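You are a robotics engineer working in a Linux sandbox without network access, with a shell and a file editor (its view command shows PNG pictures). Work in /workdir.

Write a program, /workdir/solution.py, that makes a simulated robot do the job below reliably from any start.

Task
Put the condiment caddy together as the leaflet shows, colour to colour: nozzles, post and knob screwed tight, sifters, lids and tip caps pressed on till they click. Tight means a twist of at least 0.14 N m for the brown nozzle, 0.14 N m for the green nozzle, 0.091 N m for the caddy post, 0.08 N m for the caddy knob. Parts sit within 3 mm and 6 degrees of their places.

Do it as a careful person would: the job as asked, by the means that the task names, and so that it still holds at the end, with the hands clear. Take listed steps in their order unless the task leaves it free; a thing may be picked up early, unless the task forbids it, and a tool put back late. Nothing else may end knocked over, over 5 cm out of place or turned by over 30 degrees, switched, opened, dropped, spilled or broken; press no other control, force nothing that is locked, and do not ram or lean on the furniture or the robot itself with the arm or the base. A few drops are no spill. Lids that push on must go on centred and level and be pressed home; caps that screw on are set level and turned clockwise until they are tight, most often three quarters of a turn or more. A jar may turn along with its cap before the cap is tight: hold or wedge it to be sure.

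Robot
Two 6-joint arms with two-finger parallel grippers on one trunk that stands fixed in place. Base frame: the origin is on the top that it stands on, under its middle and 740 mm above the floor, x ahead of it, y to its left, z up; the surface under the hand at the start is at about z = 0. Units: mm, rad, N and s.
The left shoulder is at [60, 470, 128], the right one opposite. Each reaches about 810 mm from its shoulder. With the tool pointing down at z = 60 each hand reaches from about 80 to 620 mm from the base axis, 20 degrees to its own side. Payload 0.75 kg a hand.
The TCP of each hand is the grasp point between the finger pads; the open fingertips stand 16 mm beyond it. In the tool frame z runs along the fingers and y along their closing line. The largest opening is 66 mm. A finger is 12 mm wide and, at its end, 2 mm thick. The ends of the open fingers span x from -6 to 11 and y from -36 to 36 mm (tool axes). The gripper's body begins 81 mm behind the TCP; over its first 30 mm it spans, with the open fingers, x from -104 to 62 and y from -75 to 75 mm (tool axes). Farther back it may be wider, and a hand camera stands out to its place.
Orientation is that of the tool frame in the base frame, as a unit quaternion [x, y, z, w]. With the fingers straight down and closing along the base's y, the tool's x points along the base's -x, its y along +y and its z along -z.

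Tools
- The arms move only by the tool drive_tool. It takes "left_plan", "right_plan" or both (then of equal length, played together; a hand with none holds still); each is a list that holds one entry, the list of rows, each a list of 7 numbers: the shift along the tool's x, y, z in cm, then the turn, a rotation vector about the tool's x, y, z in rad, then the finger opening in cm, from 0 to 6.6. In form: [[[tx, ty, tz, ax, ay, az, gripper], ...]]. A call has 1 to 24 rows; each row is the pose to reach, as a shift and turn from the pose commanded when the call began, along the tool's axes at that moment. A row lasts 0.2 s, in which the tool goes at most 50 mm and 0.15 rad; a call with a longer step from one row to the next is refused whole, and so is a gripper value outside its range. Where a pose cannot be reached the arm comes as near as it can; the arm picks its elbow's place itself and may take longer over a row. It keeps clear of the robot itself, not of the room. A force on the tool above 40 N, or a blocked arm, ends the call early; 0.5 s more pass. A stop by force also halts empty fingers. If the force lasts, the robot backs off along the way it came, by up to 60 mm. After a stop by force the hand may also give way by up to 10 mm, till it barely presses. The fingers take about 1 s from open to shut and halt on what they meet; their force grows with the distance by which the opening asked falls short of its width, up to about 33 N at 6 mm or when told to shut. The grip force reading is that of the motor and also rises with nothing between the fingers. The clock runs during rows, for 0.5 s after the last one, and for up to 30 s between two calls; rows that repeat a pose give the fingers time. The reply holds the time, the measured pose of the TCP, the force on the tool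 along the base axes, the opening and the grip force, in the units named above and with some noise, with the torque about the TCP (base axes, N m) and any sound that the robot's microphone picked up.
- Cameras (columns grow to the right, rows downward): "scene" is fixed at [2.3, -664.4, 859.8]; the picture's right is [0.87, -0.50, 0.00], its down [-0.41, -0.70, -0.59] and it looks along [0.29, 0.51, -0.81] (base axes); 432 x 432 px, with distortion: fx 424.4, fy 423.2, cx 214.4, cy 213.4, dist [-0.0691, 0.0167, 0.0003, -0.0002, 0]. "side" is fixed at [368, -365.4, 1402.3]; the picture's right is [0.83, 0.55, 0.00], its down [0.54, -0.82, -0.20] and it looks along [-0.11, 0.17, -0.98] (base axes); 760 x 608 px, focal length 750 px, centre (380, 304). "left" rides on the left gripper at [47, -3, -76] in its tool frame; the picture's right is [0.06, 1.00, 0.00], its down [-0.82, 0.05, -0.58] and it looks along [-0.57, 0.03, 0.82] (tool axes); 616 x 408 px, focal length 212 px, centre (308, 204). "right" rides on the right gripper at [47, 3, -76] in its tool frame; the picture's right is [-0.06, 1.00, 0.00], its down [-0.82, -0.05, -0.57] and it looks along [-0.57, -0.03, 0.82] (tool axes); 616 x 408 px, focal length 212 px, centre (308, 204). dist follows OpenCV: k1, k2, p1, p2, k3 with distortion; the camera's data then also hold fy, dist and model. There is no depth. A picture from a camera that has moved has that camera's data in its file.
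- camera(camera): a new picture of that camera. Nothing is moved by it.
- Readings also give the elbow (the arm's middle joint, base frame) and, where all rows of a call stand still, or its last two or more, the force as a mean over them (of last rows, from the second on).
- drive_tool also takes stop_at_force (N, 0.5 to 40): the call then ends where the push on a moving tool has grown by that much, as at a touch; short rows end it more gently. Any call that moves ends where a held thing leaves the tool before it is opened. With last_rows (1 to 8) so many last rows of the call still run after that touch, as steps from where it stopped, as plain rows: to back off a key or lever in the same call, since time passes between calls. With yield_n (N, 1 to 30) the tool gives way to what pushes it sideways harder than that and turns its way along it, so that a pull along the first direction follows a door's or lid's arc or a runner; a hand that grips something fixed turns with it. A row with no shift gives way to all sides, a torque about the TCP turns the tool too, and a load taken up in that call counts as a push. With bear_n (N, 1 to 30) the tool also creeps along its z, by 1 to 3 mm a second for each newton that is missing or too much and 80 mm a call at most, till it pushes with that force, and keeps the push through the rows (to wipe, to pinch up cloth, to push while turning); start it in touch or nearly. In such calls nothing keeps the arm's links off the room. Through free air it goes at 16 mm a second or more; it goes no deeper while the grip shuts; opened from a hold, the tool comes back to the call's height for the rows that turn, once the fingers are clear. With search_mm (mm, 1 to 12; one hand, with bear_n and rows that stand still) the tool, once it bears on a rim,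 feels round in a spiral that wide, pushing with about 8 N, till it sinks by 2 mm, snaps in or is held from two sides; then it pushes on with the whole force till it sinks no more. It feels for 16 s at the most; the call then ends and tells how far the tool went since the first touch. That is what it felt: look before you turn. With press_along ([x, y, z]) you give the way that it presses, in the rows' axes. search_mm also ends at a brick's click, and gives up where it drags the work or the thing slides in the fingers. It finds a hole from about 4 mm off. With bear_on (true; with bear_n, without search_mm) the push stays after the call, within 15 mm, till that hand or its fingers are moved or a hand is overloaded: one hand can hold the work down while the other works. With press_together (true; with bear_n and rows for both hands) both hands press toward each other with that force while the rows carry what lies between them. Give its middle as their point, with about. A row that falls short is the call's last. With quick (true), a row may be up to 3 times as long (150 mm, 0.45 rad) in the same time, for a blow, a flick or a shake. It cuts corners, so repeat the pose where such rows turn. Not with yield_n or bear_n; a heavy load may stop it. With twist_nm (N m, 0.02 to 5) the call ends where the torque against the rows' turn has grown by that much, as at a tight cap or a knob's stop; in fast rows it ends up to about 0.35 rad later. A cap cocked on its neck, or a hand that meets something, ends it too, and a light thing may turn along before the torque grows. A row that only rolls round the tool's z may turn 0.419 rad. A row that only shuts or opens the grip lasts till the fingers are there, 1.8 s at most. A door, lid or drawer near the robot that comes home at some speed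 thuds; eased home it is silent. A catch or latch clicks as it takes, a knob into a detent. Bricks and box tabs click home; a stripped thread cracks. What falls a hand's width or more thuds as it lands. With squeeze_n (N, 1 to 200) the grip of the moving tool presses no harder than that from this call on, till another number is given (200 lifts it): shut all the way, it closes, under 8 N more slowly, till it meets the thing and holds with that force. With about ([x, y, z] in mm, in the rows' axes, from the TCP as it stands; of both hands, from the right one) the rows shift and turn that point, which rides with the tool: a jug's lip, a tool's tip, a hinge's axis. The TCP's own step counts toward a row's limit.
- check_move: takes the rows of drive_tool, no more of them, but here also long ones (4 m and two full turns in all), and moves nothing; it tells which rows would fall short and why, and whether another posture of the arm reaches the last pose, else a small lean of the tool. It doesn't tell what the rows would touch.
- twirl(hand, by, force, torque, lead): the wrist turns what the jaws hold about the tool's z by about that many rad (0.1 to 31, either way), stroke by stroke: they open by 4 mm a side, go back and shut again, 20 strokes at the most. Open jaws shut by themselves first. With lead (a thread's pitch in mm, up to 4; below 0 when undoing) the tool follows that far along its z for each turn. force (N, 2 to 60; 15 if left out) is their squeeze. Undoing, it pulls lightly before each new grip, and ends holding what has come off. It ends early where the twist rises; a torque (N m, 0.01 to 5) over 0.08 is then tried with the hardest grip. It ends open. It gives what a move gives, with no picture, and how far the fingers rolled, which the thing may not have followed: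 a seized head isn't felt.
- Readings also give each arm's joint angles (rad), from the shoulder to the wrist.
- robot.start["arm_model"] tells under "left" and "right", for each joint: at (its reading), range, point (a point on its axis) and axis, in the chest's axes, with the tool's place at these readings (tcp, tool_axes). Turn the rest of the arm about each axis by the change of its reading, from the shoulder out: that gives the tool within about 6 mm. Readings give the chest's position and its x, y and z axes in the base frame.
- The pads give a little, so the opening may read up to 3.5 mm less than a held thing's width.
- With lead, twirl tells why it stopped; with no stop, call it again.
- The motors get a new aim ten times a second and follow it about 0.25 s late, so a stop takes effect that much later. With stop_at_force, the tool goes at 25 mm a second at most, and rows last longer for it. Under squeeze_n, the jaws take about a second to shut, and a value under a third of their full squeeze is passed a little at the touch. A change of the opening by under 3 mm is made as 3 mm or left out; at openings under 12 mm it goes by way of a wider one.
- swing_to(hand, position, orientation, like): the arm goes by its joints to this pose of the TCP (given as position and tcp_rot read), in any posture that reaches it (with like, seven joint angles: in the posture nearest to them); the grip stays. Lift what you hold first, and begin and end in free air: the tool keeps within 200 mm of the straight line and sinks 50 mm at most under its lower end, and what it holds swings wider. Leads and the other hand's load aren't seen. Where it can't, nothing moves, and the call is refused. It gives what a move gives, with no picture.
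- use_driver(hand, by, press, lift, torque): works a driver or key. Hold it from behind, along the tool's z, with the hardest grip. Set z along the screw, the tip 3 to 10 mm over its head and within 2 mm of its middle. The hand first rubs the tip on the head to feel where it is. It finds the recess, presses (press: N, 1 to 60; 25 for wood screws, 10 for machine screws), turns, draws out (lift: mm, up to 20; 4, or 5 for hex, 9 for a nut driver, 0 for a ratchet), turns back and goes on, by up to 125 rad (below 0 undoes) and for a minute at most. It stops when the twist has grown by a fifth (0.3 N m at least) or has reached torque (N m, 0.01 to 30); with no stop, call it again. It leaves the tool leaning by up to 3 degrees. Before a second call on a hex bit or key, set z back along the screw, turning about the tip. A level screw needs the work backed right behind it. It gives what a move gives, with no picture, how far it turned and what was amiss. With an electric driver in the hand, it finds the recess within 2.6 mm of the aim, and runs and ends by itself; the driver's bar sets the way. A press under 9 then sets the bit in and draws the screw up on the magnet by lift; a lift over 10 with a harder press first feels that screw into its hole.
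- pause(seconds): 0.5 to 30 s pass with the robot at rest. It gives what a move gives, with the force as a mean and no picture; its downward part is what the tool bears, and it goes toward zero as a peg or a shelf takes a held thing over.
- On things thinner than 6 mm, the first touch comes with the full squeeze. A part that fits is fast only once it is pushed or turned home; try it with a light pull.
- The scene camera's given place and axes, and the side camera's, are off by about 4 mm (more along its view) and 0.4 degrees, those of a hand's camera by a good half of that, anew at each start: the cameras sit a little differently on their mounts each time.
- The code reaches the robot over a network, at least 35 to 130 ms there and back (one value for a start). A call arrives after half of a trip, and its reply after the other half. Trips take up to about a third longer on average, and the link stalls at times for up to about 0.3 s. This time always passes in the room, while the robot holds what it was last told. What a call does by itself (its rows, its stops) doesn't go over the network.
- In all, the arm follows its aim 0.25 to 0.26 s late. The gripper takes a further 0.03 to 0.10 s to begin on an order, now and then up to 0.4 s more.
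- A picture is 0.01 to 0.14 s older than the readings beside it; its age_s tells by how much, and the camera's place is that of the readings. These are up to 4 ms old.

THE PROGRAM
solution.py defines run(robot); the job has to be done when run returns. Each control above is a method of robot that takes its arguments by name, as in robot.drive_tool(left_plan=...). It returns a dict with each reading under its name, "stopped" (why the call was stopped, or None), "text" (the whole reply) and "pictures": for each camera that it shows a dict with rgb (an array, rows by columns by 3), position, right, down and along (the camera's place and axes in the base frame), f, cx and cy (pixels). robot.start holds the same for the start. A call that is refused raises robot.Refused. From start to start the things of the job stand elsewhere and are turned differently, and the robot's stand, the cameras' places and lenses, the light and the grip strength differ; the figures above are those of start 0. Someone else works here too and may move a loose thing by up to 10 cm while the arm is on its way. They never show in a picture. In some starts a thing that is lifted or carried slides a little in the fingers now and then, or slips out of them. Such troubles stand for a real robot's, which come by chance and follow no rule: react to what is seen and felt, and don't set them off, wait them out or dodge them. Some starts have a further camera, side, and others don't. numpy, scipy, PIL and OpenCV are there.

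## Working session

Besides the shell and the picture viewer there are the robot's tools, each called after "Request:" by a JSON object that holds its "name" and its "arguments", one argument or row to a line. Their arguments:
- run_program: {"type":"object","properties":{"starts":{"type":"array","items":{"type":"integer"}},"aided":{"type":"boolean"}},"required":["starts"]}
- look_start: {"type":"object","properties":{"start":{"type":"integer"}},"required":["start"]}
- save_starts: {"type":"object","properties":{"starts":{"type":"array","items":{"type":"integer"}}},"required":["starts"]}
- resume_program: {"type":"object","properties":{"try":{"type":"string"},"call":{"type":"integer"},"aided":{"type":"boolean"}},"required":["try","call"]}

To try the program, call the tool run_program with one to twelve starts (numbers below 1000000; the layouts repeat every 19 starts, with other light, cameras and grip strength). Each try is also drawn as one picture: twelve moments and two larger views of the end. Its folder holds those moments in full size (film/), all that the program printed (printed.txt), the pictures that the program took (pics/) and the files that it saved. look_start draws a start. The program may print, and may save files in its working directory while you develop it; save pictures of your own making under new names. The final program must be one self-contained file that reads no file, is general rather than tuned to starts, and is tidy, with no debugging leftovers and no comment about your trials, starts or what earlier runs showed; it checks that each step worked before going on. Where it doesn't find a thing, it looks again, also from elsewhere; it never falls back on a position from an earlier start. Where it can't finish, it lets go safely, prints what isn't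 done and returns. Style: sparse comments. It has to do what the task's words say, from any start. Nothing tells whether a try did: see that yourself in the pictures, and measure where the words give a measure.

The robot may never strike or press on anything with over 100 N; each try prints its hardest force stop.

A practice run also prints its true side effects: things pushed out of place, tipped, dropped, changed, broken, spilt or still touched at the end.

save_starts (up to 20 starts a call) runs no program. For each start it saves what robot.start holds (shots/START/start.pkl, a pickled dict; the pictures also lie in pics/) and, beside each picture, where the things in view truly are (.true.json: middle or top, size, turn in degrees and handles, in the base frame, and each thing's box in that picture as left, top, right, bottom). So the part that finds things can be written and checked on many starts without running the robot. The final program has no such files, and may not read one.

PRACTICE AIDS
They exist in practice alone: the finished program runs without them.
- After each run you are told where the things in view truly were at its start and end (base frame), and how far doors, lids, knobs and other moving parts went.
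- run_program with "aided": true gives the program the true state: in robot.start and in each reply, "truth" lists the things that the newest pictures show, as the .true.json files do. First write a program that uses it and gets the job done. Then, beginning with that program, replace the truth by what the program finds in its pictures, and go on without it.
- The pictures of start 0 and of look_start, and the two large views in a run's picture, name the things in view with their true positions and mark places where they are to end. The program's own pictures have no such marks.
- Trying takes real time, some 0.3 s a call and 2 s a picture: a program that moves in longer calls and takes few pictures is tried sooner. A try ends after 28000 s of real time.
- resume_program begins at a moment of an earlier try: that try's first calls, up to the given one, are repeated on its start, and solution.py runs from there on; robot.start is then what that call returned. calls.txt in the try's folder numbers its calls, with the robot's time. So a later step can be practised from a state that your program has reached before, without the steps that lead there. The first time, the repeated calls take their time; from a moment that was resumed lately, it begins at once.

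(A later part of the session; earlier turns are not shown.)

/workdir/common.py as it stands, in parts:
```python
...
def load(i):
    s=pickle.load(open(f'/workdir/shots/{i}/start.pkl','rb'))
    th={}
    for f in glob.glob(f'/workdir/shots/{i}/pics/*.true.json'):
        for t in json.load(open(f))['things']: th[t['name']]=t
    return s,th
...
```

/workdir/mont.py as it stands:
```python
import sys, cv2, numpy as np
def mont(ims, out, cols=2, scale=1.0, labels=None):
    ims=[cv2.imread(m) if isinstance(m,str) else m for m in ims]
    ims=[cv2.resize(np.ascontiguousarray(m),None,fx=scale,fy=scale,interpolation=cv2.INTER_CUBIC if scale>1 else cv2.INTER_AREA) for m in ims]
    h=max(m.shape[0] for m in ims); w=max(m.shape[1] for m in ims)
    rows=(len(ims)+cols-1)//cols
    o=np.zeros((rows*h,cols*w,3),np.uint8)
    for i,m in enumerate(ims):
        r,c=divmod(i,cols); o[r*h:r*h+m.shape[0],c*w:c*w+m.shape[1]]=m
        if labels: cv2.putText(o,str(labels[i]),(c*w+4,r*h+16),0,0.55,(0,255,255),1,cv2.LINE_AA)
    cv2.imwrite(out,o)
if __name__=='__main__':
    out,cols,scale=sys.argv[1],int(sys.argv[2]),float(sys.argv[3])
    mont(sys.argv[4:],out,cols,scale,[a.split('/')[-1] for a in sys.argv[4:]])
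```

View /workdir/v/a.png

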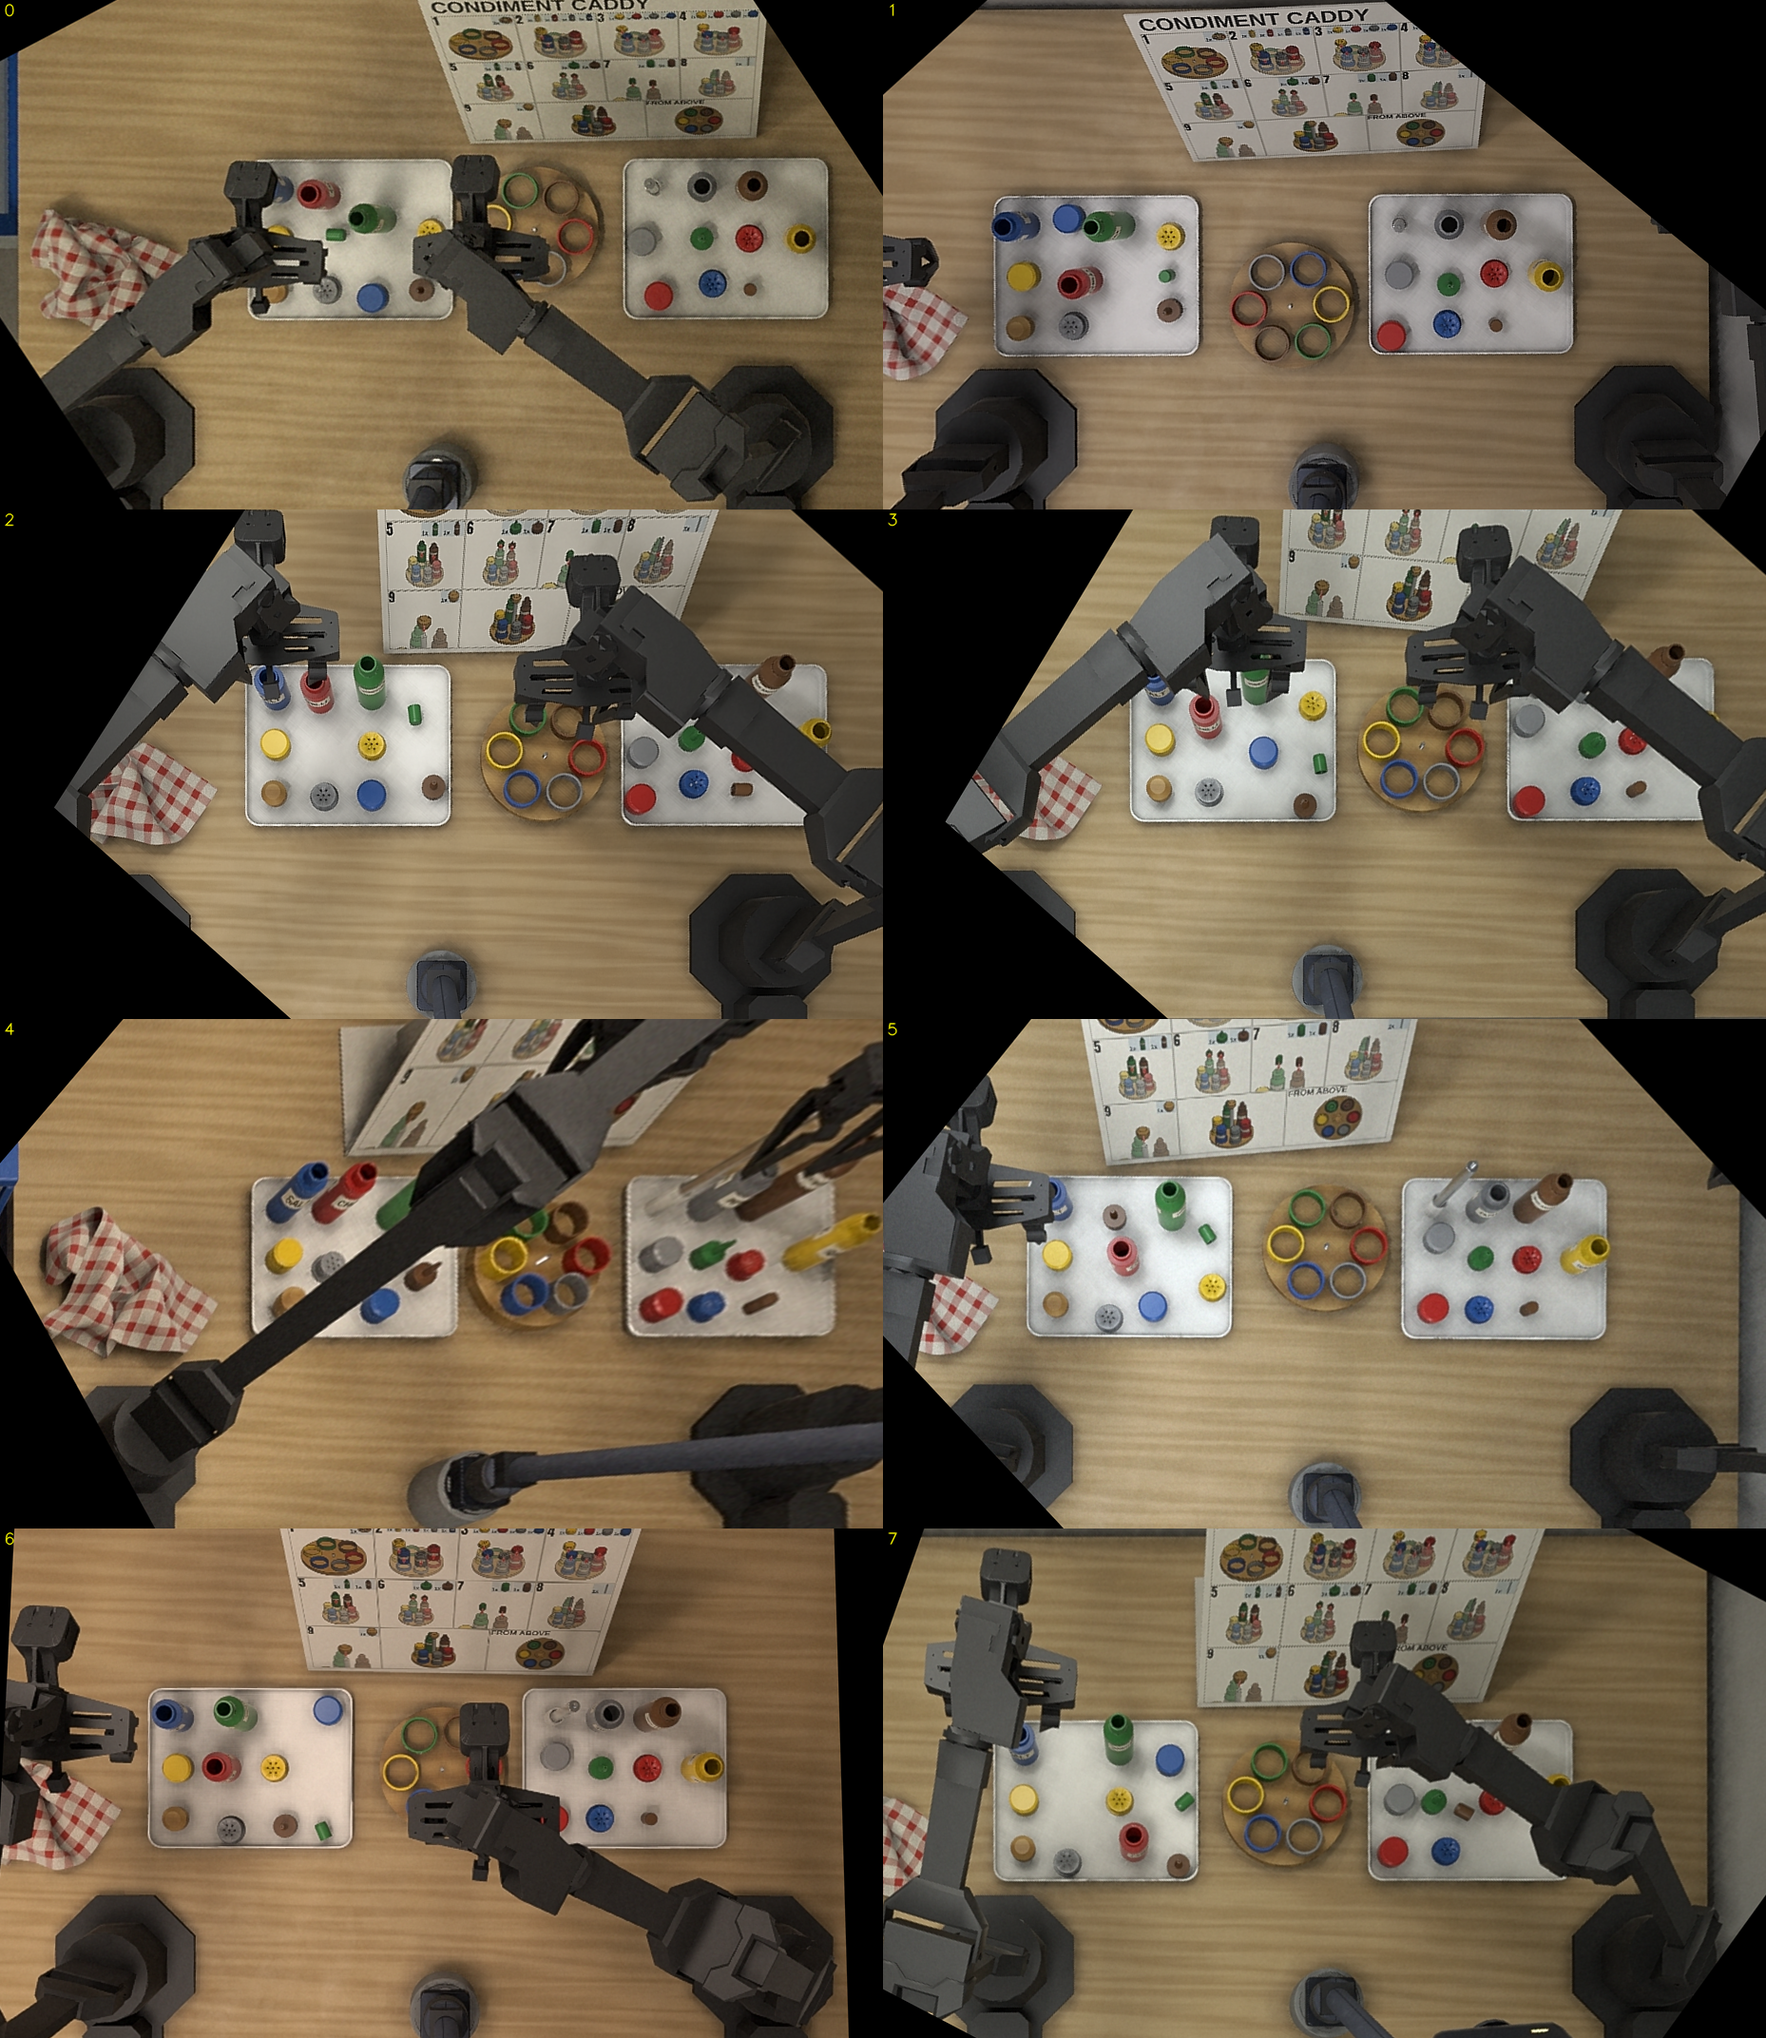

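View /workdir/v/b.png

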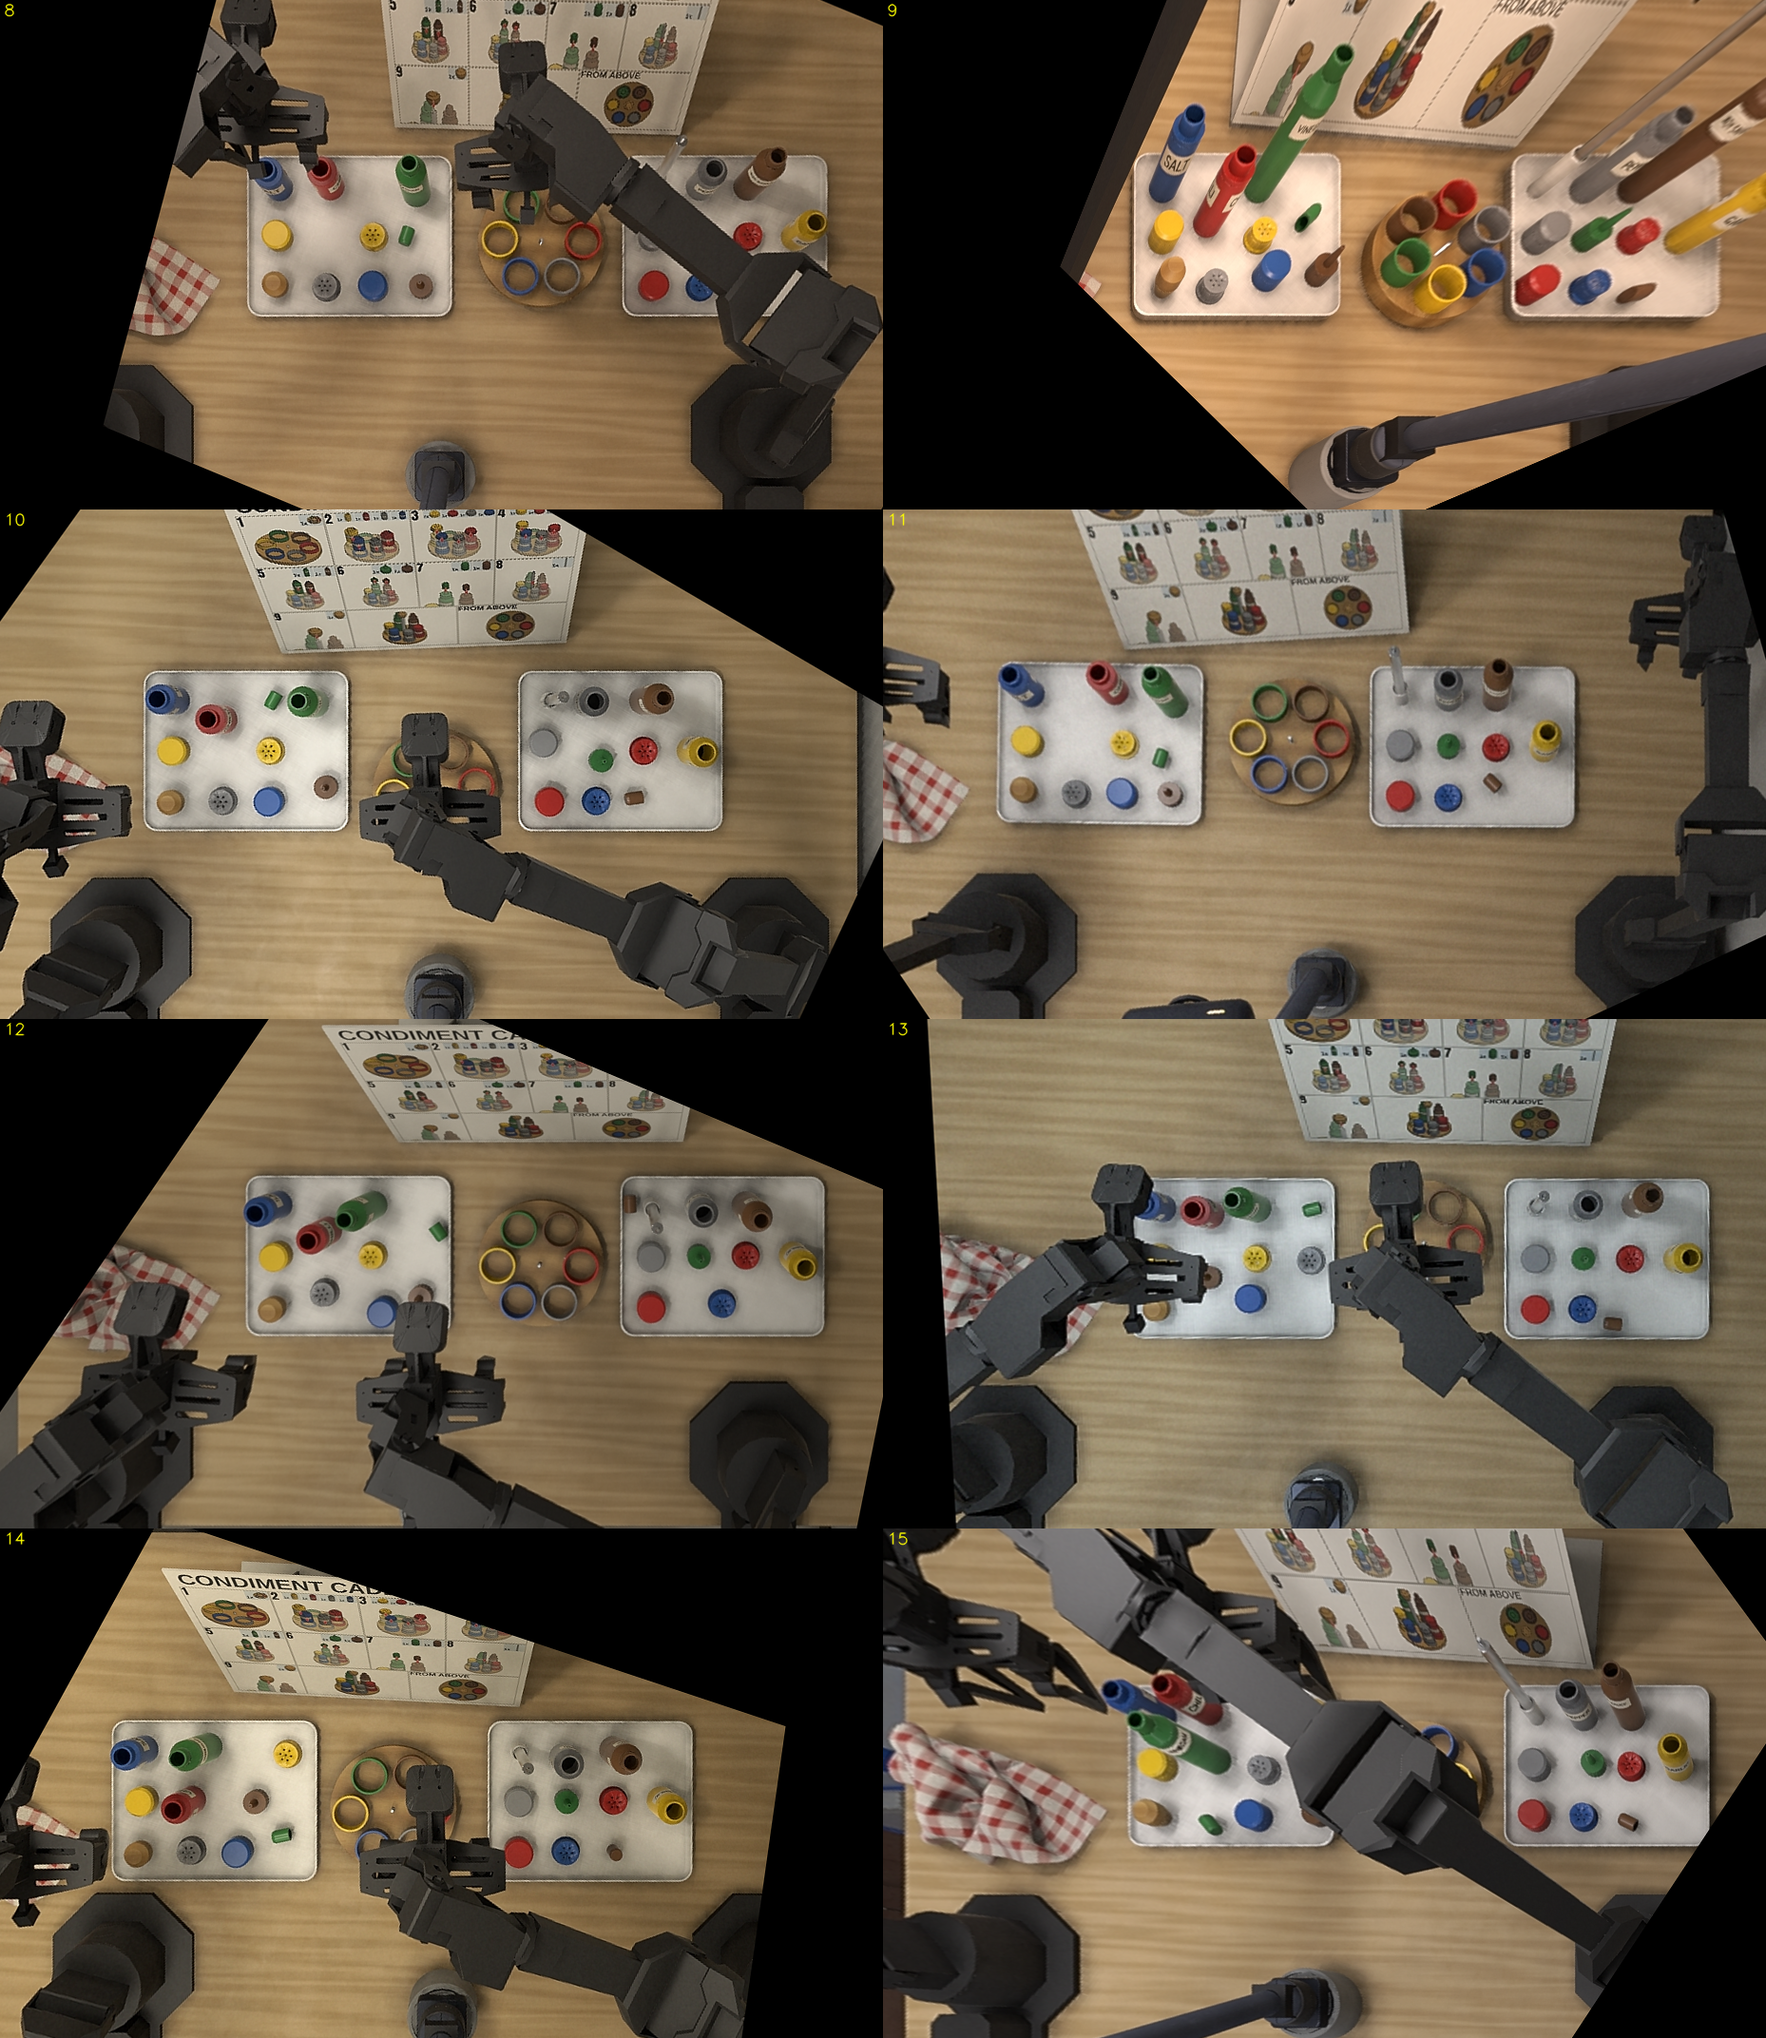

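```bash
cd /workdir; df -h . /tmp | cat; cat > dev0.py <<'EOF'
import os, sys, time, pickle
import numpy as np, cv2
from scipy.spatial.transform import Rotation as Rot

def tool(yaw=0.0, pitch=0.0):
    R0 = np.diag([-1.0, 1.0, -1.0])
    return Rot.from_euler('z', yaw).as_matrix() @ Rot.from_euler('y', -pitch).as_matrix() @ R0

class Log:
    def __init__(s, robot):
        s._r = robot; s.start = robot.start; s.Refused = robot.Refused
        s._f = open('log.pkl', 'wb'); s._put('start', {}, robot.start)
    def _put(s, name, kw, rep):
        rep = dict(rep)
        rep['pictures'] = {c: {**p, 'rgb': cv2.imencode('.png', p['rgb'])[1]} for c, p in rep.get('pictures', {}).items()}
        pickle.dump((name, kw, rep), s._f); s._f.flush()
    def __getattr__(s, name):
        def f(**kw):
            rep = getattr(s._r, name)(**kw); s._put(name, kw, rep); return rep
        return f

def read_log(path):
    out = []
    with open(path if path.endswith('.pkl') else path + '/log.pkl', 'rb') as f:
        while True:
            try: e = pickle.load(f)
            except EOFError: break
            out.append(e)
    return out
def dec(p):
    return {**p, 'rgb': cv2.imdecode(p['rgb'], 1)} if p['rgb'].ndim < 3 else p

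class Arm:
    def __init__(s, robot, side):
        s.r, s.side = robot, side
        s.p = np.array(robot.start[side + '_position'], float)
        s.R = Rot.from_quat(robot.start[side + '_tcp_rot']).as_matrix()
        s.g = 6.6
    def go(s, p, R=None, g=None, still=2, **kw):
        if g is not None: s.g = g
        if R is None: R = s.R
        p = np.array(p, float)
        d = s.R.T @ (p - s.p); w = Rot.from_matrix(s.R.T @ R).as_rotvec()
        n = int(max(np.linalg.norm(d) / 35, np.linalg.norm(w) / 0.14)) + 1
        rows = [[*(d * k / n / 10), *(w * k / n), s.g] for k in range(1, n + 1)]
        rows = (rows + [rows[-1]] * still)[:24]
        rep = s.r.drive_tool(**{s.side + '_plan': [[[float(x) for x in r] for r in rows]]}, **kw)
        s.p, s.R = p, R
        Rm = Rot.from_quat(rep[s.side + '_tcp_rot']).as_matrix()
        print('go', s.side, p.round(1), 'err', (np.array(rep[s.side + '_position']) - p).round(1), np.degrees(Rot.from_matrix(Rm @ R.T).as_rotvec()).round(2), rep['stopped'], rep['t'], rep[s.side + '_force'], rep[s.side + '_gripper_width'])
        return rep
    def snap(s):
        return s.r.camera(camera=s.side)
EOF
cat > solution.py <<'EOF'
import sys; sys.path.insert(0,'/workdir')
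from dev0 import *
def run(robot):
    robot = Log(robot)
    R, L = Arm(robot, 'right'), Arm(robot, 'left')
    cad = np.array([t for t in robot.start['truth'] if 'caddy' in t['name']][0]['centre'])
    rng = np.random.default_rng(int(cad[0]))
    L.go([250, 400, 260], tool())
    for g in (6.6, 5.5, 4.3, 3.4, 1.9, 1.2, 0, 6.6):
        L.go([250, 400, 260], tool(), g=g, still=5); L.snap()
    for A, sg in ((R, -1), (L, 1)):
        ty = cad[1] + sg * 275
        n = 0
        while n < 26:
            p = np.array([rng.uniform(200, 400), rng.uniform(cad[1] - 20, ty) if sg > 0 else rng.uniform(ty - 50, cad[1] + 80), rng.uniform(190, 240)])
            if np.hypot(p[0] - 60, p[1] - sg * 470) > 500: continue
            n += 1
            A.go(p, tool(rng.uniform(-1.2, 1.2) - sg * 0.3, rng.uniform(-0.1, 0.1))); A.snap()
        for y in (-100, -35, 35, 100):
            A.go([190, ty + y, 130], tool(0, 0.5))
            A.go([225, ty + y, 45], tool(0, 0.65)); A.snap()
            A.go([290, ty + y, 75], tool(0, 0.3)); A.snap()
            A.go([280, ty + y, 110], tool(0, 0.0)); A.snap()
        A.go([250, sg * 400, 260], tool())
        if sg < 0:
            for z in (230, 150, 100, 70, 55, 100, 230):
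                for yaw in (0, 0.8):
                    A.go([cad[0] - 20, cad[1], z], tool(yaw)); A.snap()
            for g in (6.6, 5.5, 4.3, 3.4, 1.9, 1.2, 0, 6.6):
                A.go([300, -400, 260], tool(), g=g, still=5); A.snap()
EOF
```

```text
Filesystem      Size  Used Avail Use% Mounted on
/dev/vda        252G  1.5G   80G   2% /
/dev/vda        252G  1.5G   80G   2% /
```

Request:
{"name": "run_program", "arguments": {
  "starts": [0],
  "aided": true
}}

```text
start 0: the program ran to its end; ended at 252 s after 223 calls; force stops 0; side effects: none; picture: runs/004_start0/film.png
truly, at the start (base frame, mm): condiment caddy middle [364.0, -138.0, 16.0], turned -100.0 degrees; blue salt shaker middle [424.0, 240.0, 38.0], turned -102.0 degrees; grey pepper shaker middle [424.0, -380.0, 38.0], turned -78.0 degrees; brown soy sauce cruet middle [424.0, -450.0, 59.0], turned -114.0 degrees; red chilli shaker middle [415.0, 171.0, 38.0], turned -122.0 degrees; yellow garlic shaker middle [350.0, -520.0, 38.0], turned -78.0 degrees; green vinegar cruet middle [380.0, 89.0, 59.0], turned 111.0 degrees; blue sifter middle [284.0, -396.0, 11.0], turned 34.0 degrees; blue shaker lid middle [265.0, 101.0, 14.0], turned -26.0 degrees; grey sifter middle [276.0, 170.0, 11.0], turned 90.0 degrees; grey shaker lid middle [346.0, -293.0, 14.0], turned 167.0 degrees; brown nozzle middle [276.0, 30.0, 22.0], turned 90.0 degrees; brown tip cap middle [276.0, -450.0, 17.0], turned 90.0 degrees; red sifter middle [350.0, -450.0, 11.0], turned 90.0 degrees; red shaker lid middle [267.0, -317.0, 14.0], turned 165.0 degrees; yellow sifter middle [360.0, 17.0, 11.0], turned 141.0 degrees
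truly, at the end (base frame, mm): condiment caddy middle [364.0, -138.0, 16.0], turned -100.0 degrees; blue salt shaker middle [424.0, 240.0, 38.0], turned -102.0 degrees; grey pepper shaker middle [424.0, -380.0, 38.0], turned -78.0 degrees; brown soy sauce cruet middle [424.0, -450.0, 59.0], turned -114.0 degrees; red chilli shaker middle [415.0, 171.0, 38.0], turned -122.0 degrees; yellow garlic shaker middle [350.0, -520.0, 38.0], turned -78.0 degrees; green vinegar cruet middle [380.0, 89.0, 59.0], turned 111.0 degrees; blue sifter middle [284.0, -396.0, 11.0], turned 34.0 degrees; blue shaker lid middle [265.0, 101.0, 14.0], turned -26.0 degrees; grey sifter middle [276.0, 170.0, 11.0], turned 90.0 degrees; grey shaker lid middle [346.0, -293.0, 14.0], turned 167.0 degrees; brown nozzle middle [276.0, 30.0, 22.0], turned 90.0 degrees; brown tip cap middle [276.0, -450.0, 17.0], turned 90.0 degrees; red sifter middle [350.0, -450.0, 11.0], turned 90.0 degrees; red shaker lid middle [267.0, -317.0, 14.0], turned 165.0 degrees; yellow sifter middle [360.0, 17.0, 11.0], turned 141.0 degrees
44e+02 1.000e-01 1.995e+02] err [1.3 1.6 0.8] [ 0.34 -0.52 -0.25] None 206.3 [-0.2, 1.8, 0.3] 66.0
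go left [254.2  98.4 207.6] err [-1.4 -1.5 -4.4] [0.46 0.12 0.15] None 208.3 [2.2, -3.0, 1.0] 66.0
go left [202.3 124.1 212.7] err [ 3.  -1.9 -2.8] [ 0.53 -0.46  0.36] None 211.8 [1.1, -2.7, 0.3] 66.0
go left [354.2  91.2 236.9] err [-2.4  0.8 -0.7] [ 0.09 -0.06 -0.62] None 214.0 [-4.0, 4.1, -2.4] 66.0
go left [399.8 137.  203.7] err [-1.  -0.3  3.4] [-0.23 -0.2  -0.28] None 215.8 [-1.7, 2.0, 0.3] 66.0
go left [250.1 118.3 223.5] err [ 1.8 -0.9 -3.6] [ 0.55 -0.03  0.02] None 217.9 [1.7, -3.7, 1.0] 66.0
go left [364.5 102.4 210. ] err [-1.7  1.   1.5] [-0.12  0.04 -0.45] None 220.7 [-3.7, 3.3, -1.4] 66.0
go left [313.8 126.8 208.1] err [ 2.2 -0.8 -4.2] [0.33 0.29 0.5 ] None 222.3 [2.2, -2.7, 1.1] 66.0
go left [190.  37. 130.] err [ 0.5 -0.3  2.9] [ 0.06 -0.43 -0.22] None 224.4 [-0.9, 0.2, 0.8] 66.0
go left [225.  37.  45.] err [ 0.7 -1.4  3.9] [-0.25 -0.32 -0.33] None 225.9 [-0.1, -1.6, 1.3] 66.0
go left [290.  37.  75.] err [1.3 1.5 0.5] [ 0.23 -0.19  0.03] None 227.6 [-1.4, 3.1, 0.0] 66.0
go left [280.  37. 110.] err [-1.   0.4  1.4] [ 0.34 -0.34  0.23] None 229.2 [-2.0, 3.8, -0.4] 66.0
go left [190. 102. 130.] err [ 1.5 -0.7 -3.2] [ 0.61 -0.2  -0.08] None 231.1 [0.1, -2.7, 0.4] 66.0
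go left [225. 102.  45.] err [ 1.3 -2.   5. ] [-0.51 -0.32 -0.29] None 232.6 [-1.1, -0.1, 0.9] 66.0
go left [290. 102.  75.] err [-0.5  1.8  0.4] [ 0.19 -0.42  0.26] None 234.2 [-0.4, 2.3, -0.2] 66.0
go left [280. 102. 110.] err [-0.8  0.9  2.2] [ 0.11 -0.34  0.11] None 235.9 [-1.4, 2.4, -1.4] 66.0
go left [190. 172. 130.] err [ 2.9 -1.  -0.2] [ 0.14 -0.2  -0.08] None 237.7 [0.0, -2.8, -0.5] 66.0
go left [225. 172.  45.] err [ 1.1 -1.8  3.7] [-0.47 -0.46 -0.04] None 239.3 [-0.1, 0.1, 2.1] 66.0
go left [290. 172.  75.] err [-1.1  1.6  1.2] [-0.11 -0.3  -0.02] None 240.9 [-2.0, 2.2, -0.5] 66.0
go left [280. 172. 110.] err [-1.7  0.6  1.4] [-0.34 -0.23 -0.34] None 242.5 [-1.9, 2.5, 0.6] 66.0
go left [190. 237. 130.] err [ 2.6 -0.5  0.3] [-0.14 -0.17  0.08] None 244.4 [-0.5, -2.3, 0.3] 66.0
go left [225. 237.  45.] err [ 2.2 -3.1  3.5] [-0.58 -0.46 -0.44] None 245.9 [-0.9, -0.1, 1.1] 66.0
go left [290. 237.  75.] err [-1.4  0.2 -0.7] [-0.23 -0.06 -0.03] None 247.6 [-1.4, 2.2, 0.3] 66.0
go left [280. 237. 110.] err [-2.3  0.6  0.1] [-0.46 -0.34 -0.34] None 249.2 [-2.0, 1.5, -0.6] 66.0
go left [250. 400. 260.] err [-0.6  0.2 -4.6] [-0.69  0.46  0.23] None 251.6 [0.7, -1.2, -2.5] 66.0
```

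```bash
cd /workdir; python3 -c "
from dev0 import *
from mont import mont
L=read_log('runs/004_start0')
P=[dec(list(e[2]['pictures'].values())[0]) for e in L if e[0]=='camera']
print(len(P))
b=lambda i:P[i]['rgb'][::-1,::-1,::-1][130:,60:556]
mont([b(i) for i in (37,40,43,44,-12,-3)],'v/a.png',2,2)
"
```

```text
106
```

View /workdir/v/a.png

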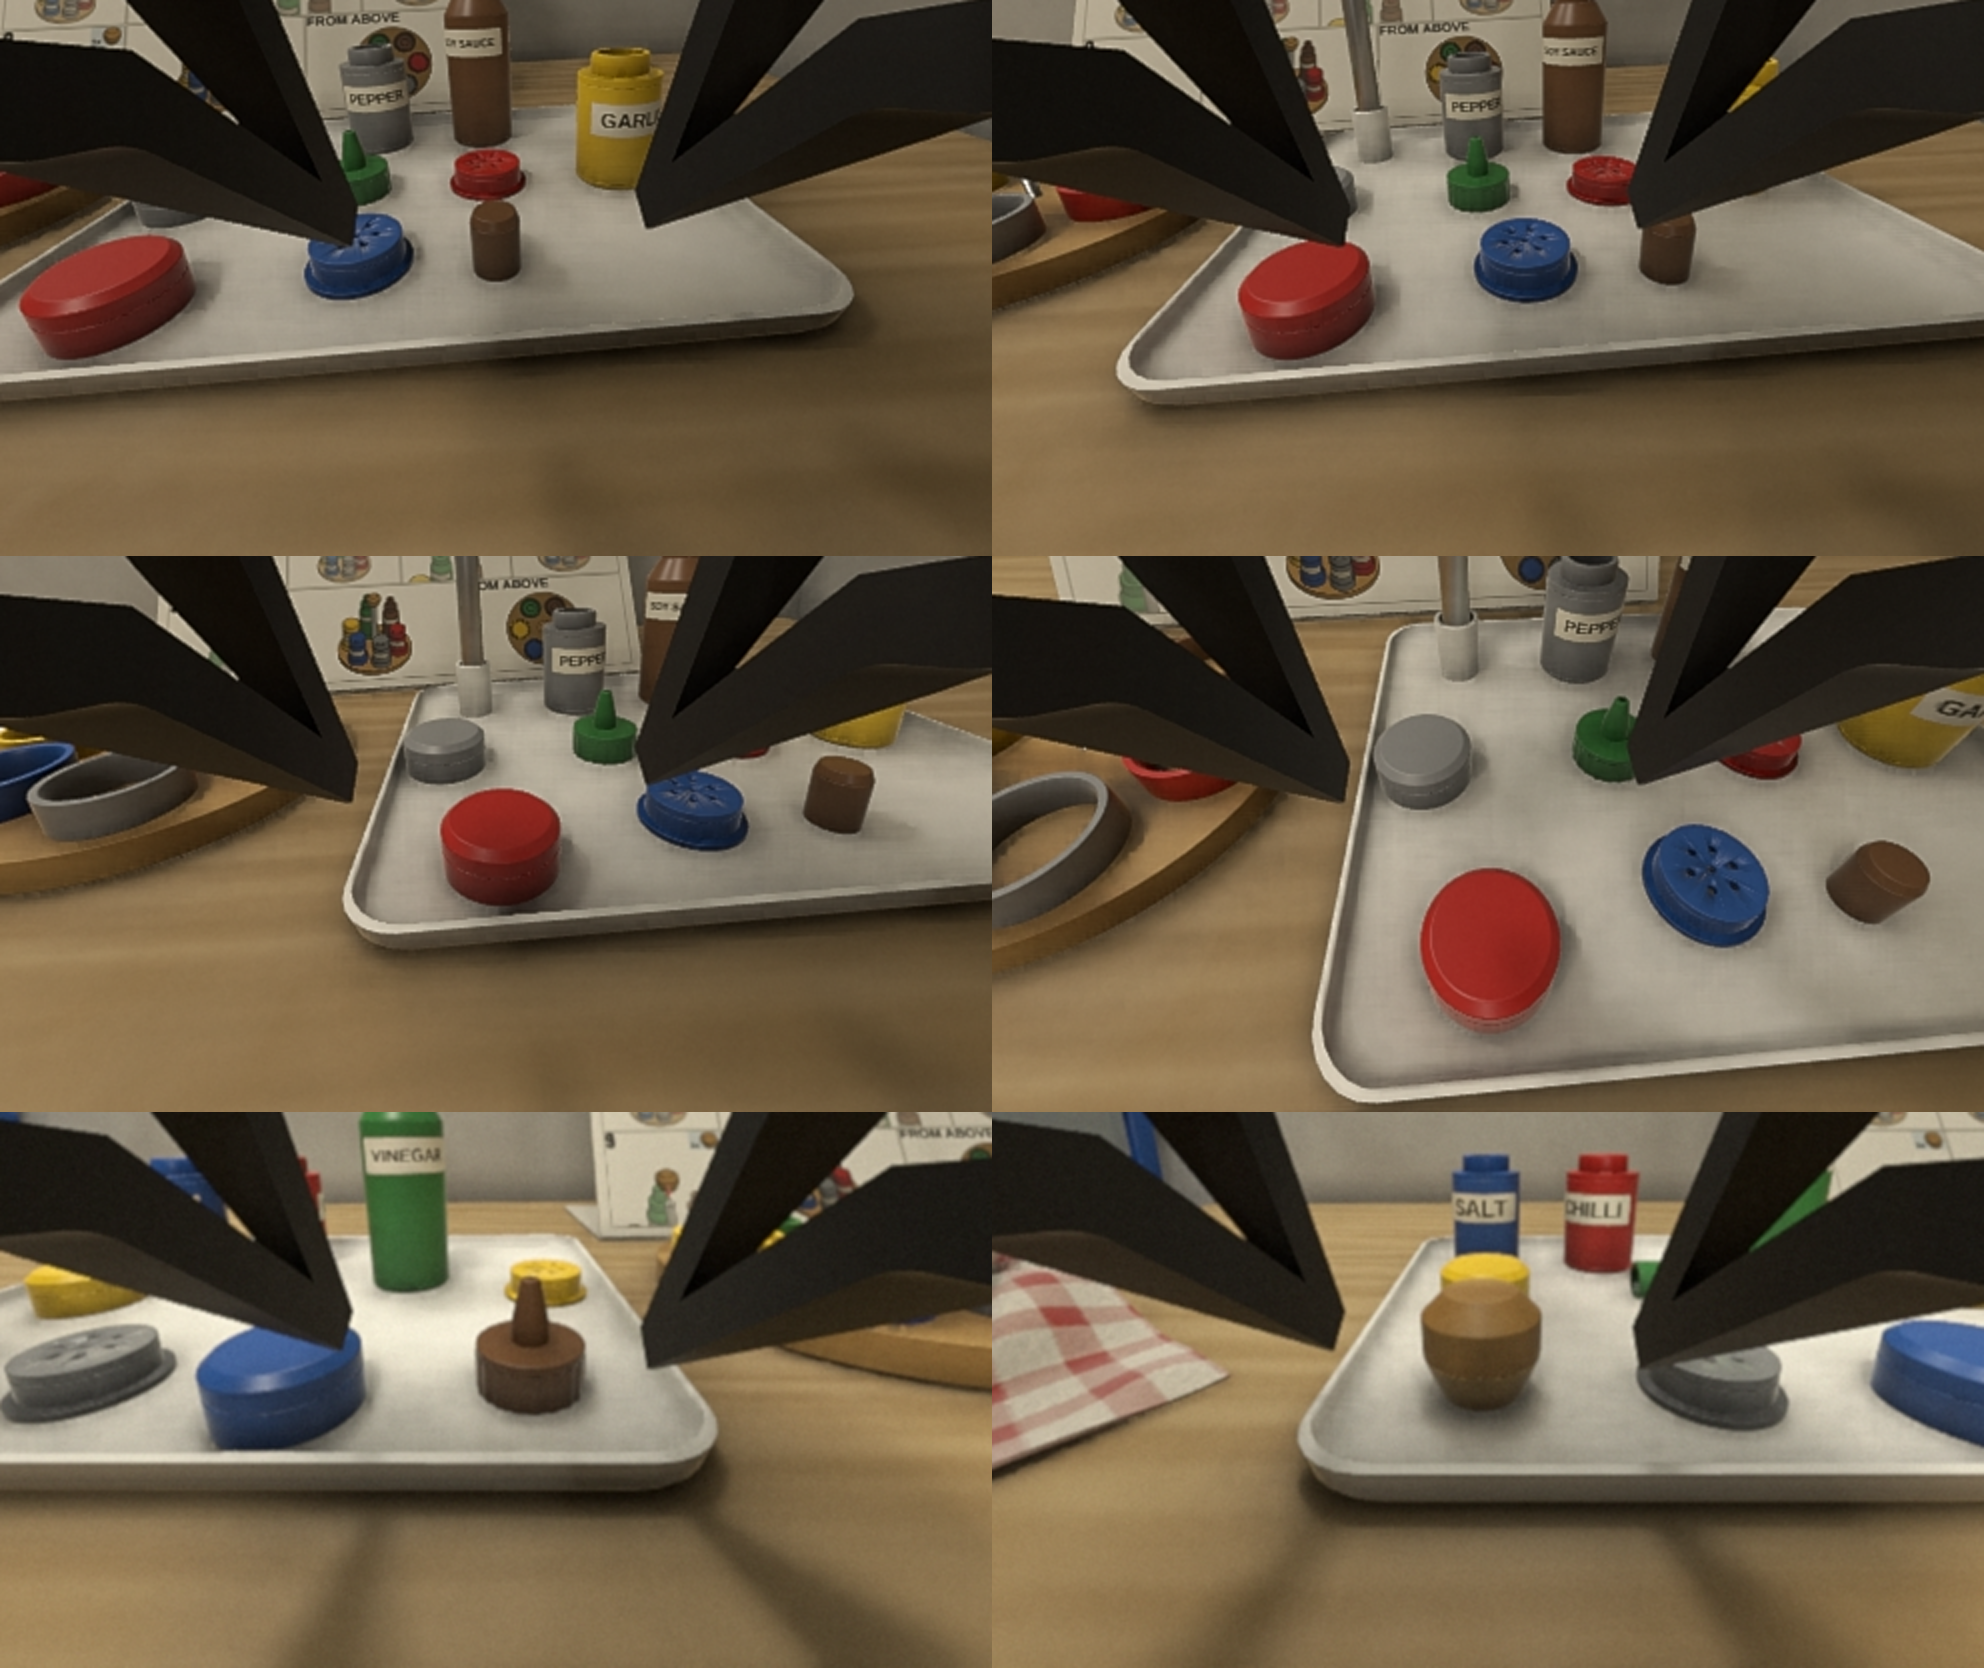

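```bash
cd /workdir; python3 -c "
from dev0 import *
from mont import mont
L=read_log('runs/004_start0')
P=[];W=[]
for e in L:
    if e[0]=='camera': P.append(dec(list(e[2]['pictures'].values())[0])); W.append((last['left_gripper_width'],last['right_gripper_width'],last['left_gripper_force'],last['right_gripper_force']))
    else: last=e[2]
print(W[:8],W[60:68])
print([e[2]['text'] for e in L if e[0]=='camera'][3], [e[2]['taken'] for e in L if e[0]=='camera'][3])
b=lambda i:(255*(P[i]['rgb'][...,::-1]/255.)**0.6).astype(np.uint8)
mont([b(i) for i in (60,62,64,66)],'v/a.png',2,1.5)
"
```

```text
[(66.0, 66.0, 0.2, 0.1), (55.1, 66.0, 0.0, 0.2), (43.0, 66.0, 0.1, 0.1), (34.0, 66.0, 0.0, 0.0), (19.0, 66.0, 0.1, 0.0), (12.1, 66.0, 0.1, 0.0), (0.0, 66.0, 25.8, 0.0), (66.0, 66.0, 0.0, 0.0)] [(66.0, 66.0, 0.1, 0.1), (66.0, 55.1, 0.1, 0.1), (66.0, 43.0, 0.2, 0.1), (66.0, 34.0, 0.0, 0.2), (66.0, 19.0, 0.0, 0.0), (66.0, 12.1, 0.0, 0.0), (66.0, 0.0, 0.2, 26.4), (66.0, 66.0, 0.1, 0.0)]
taken 
```

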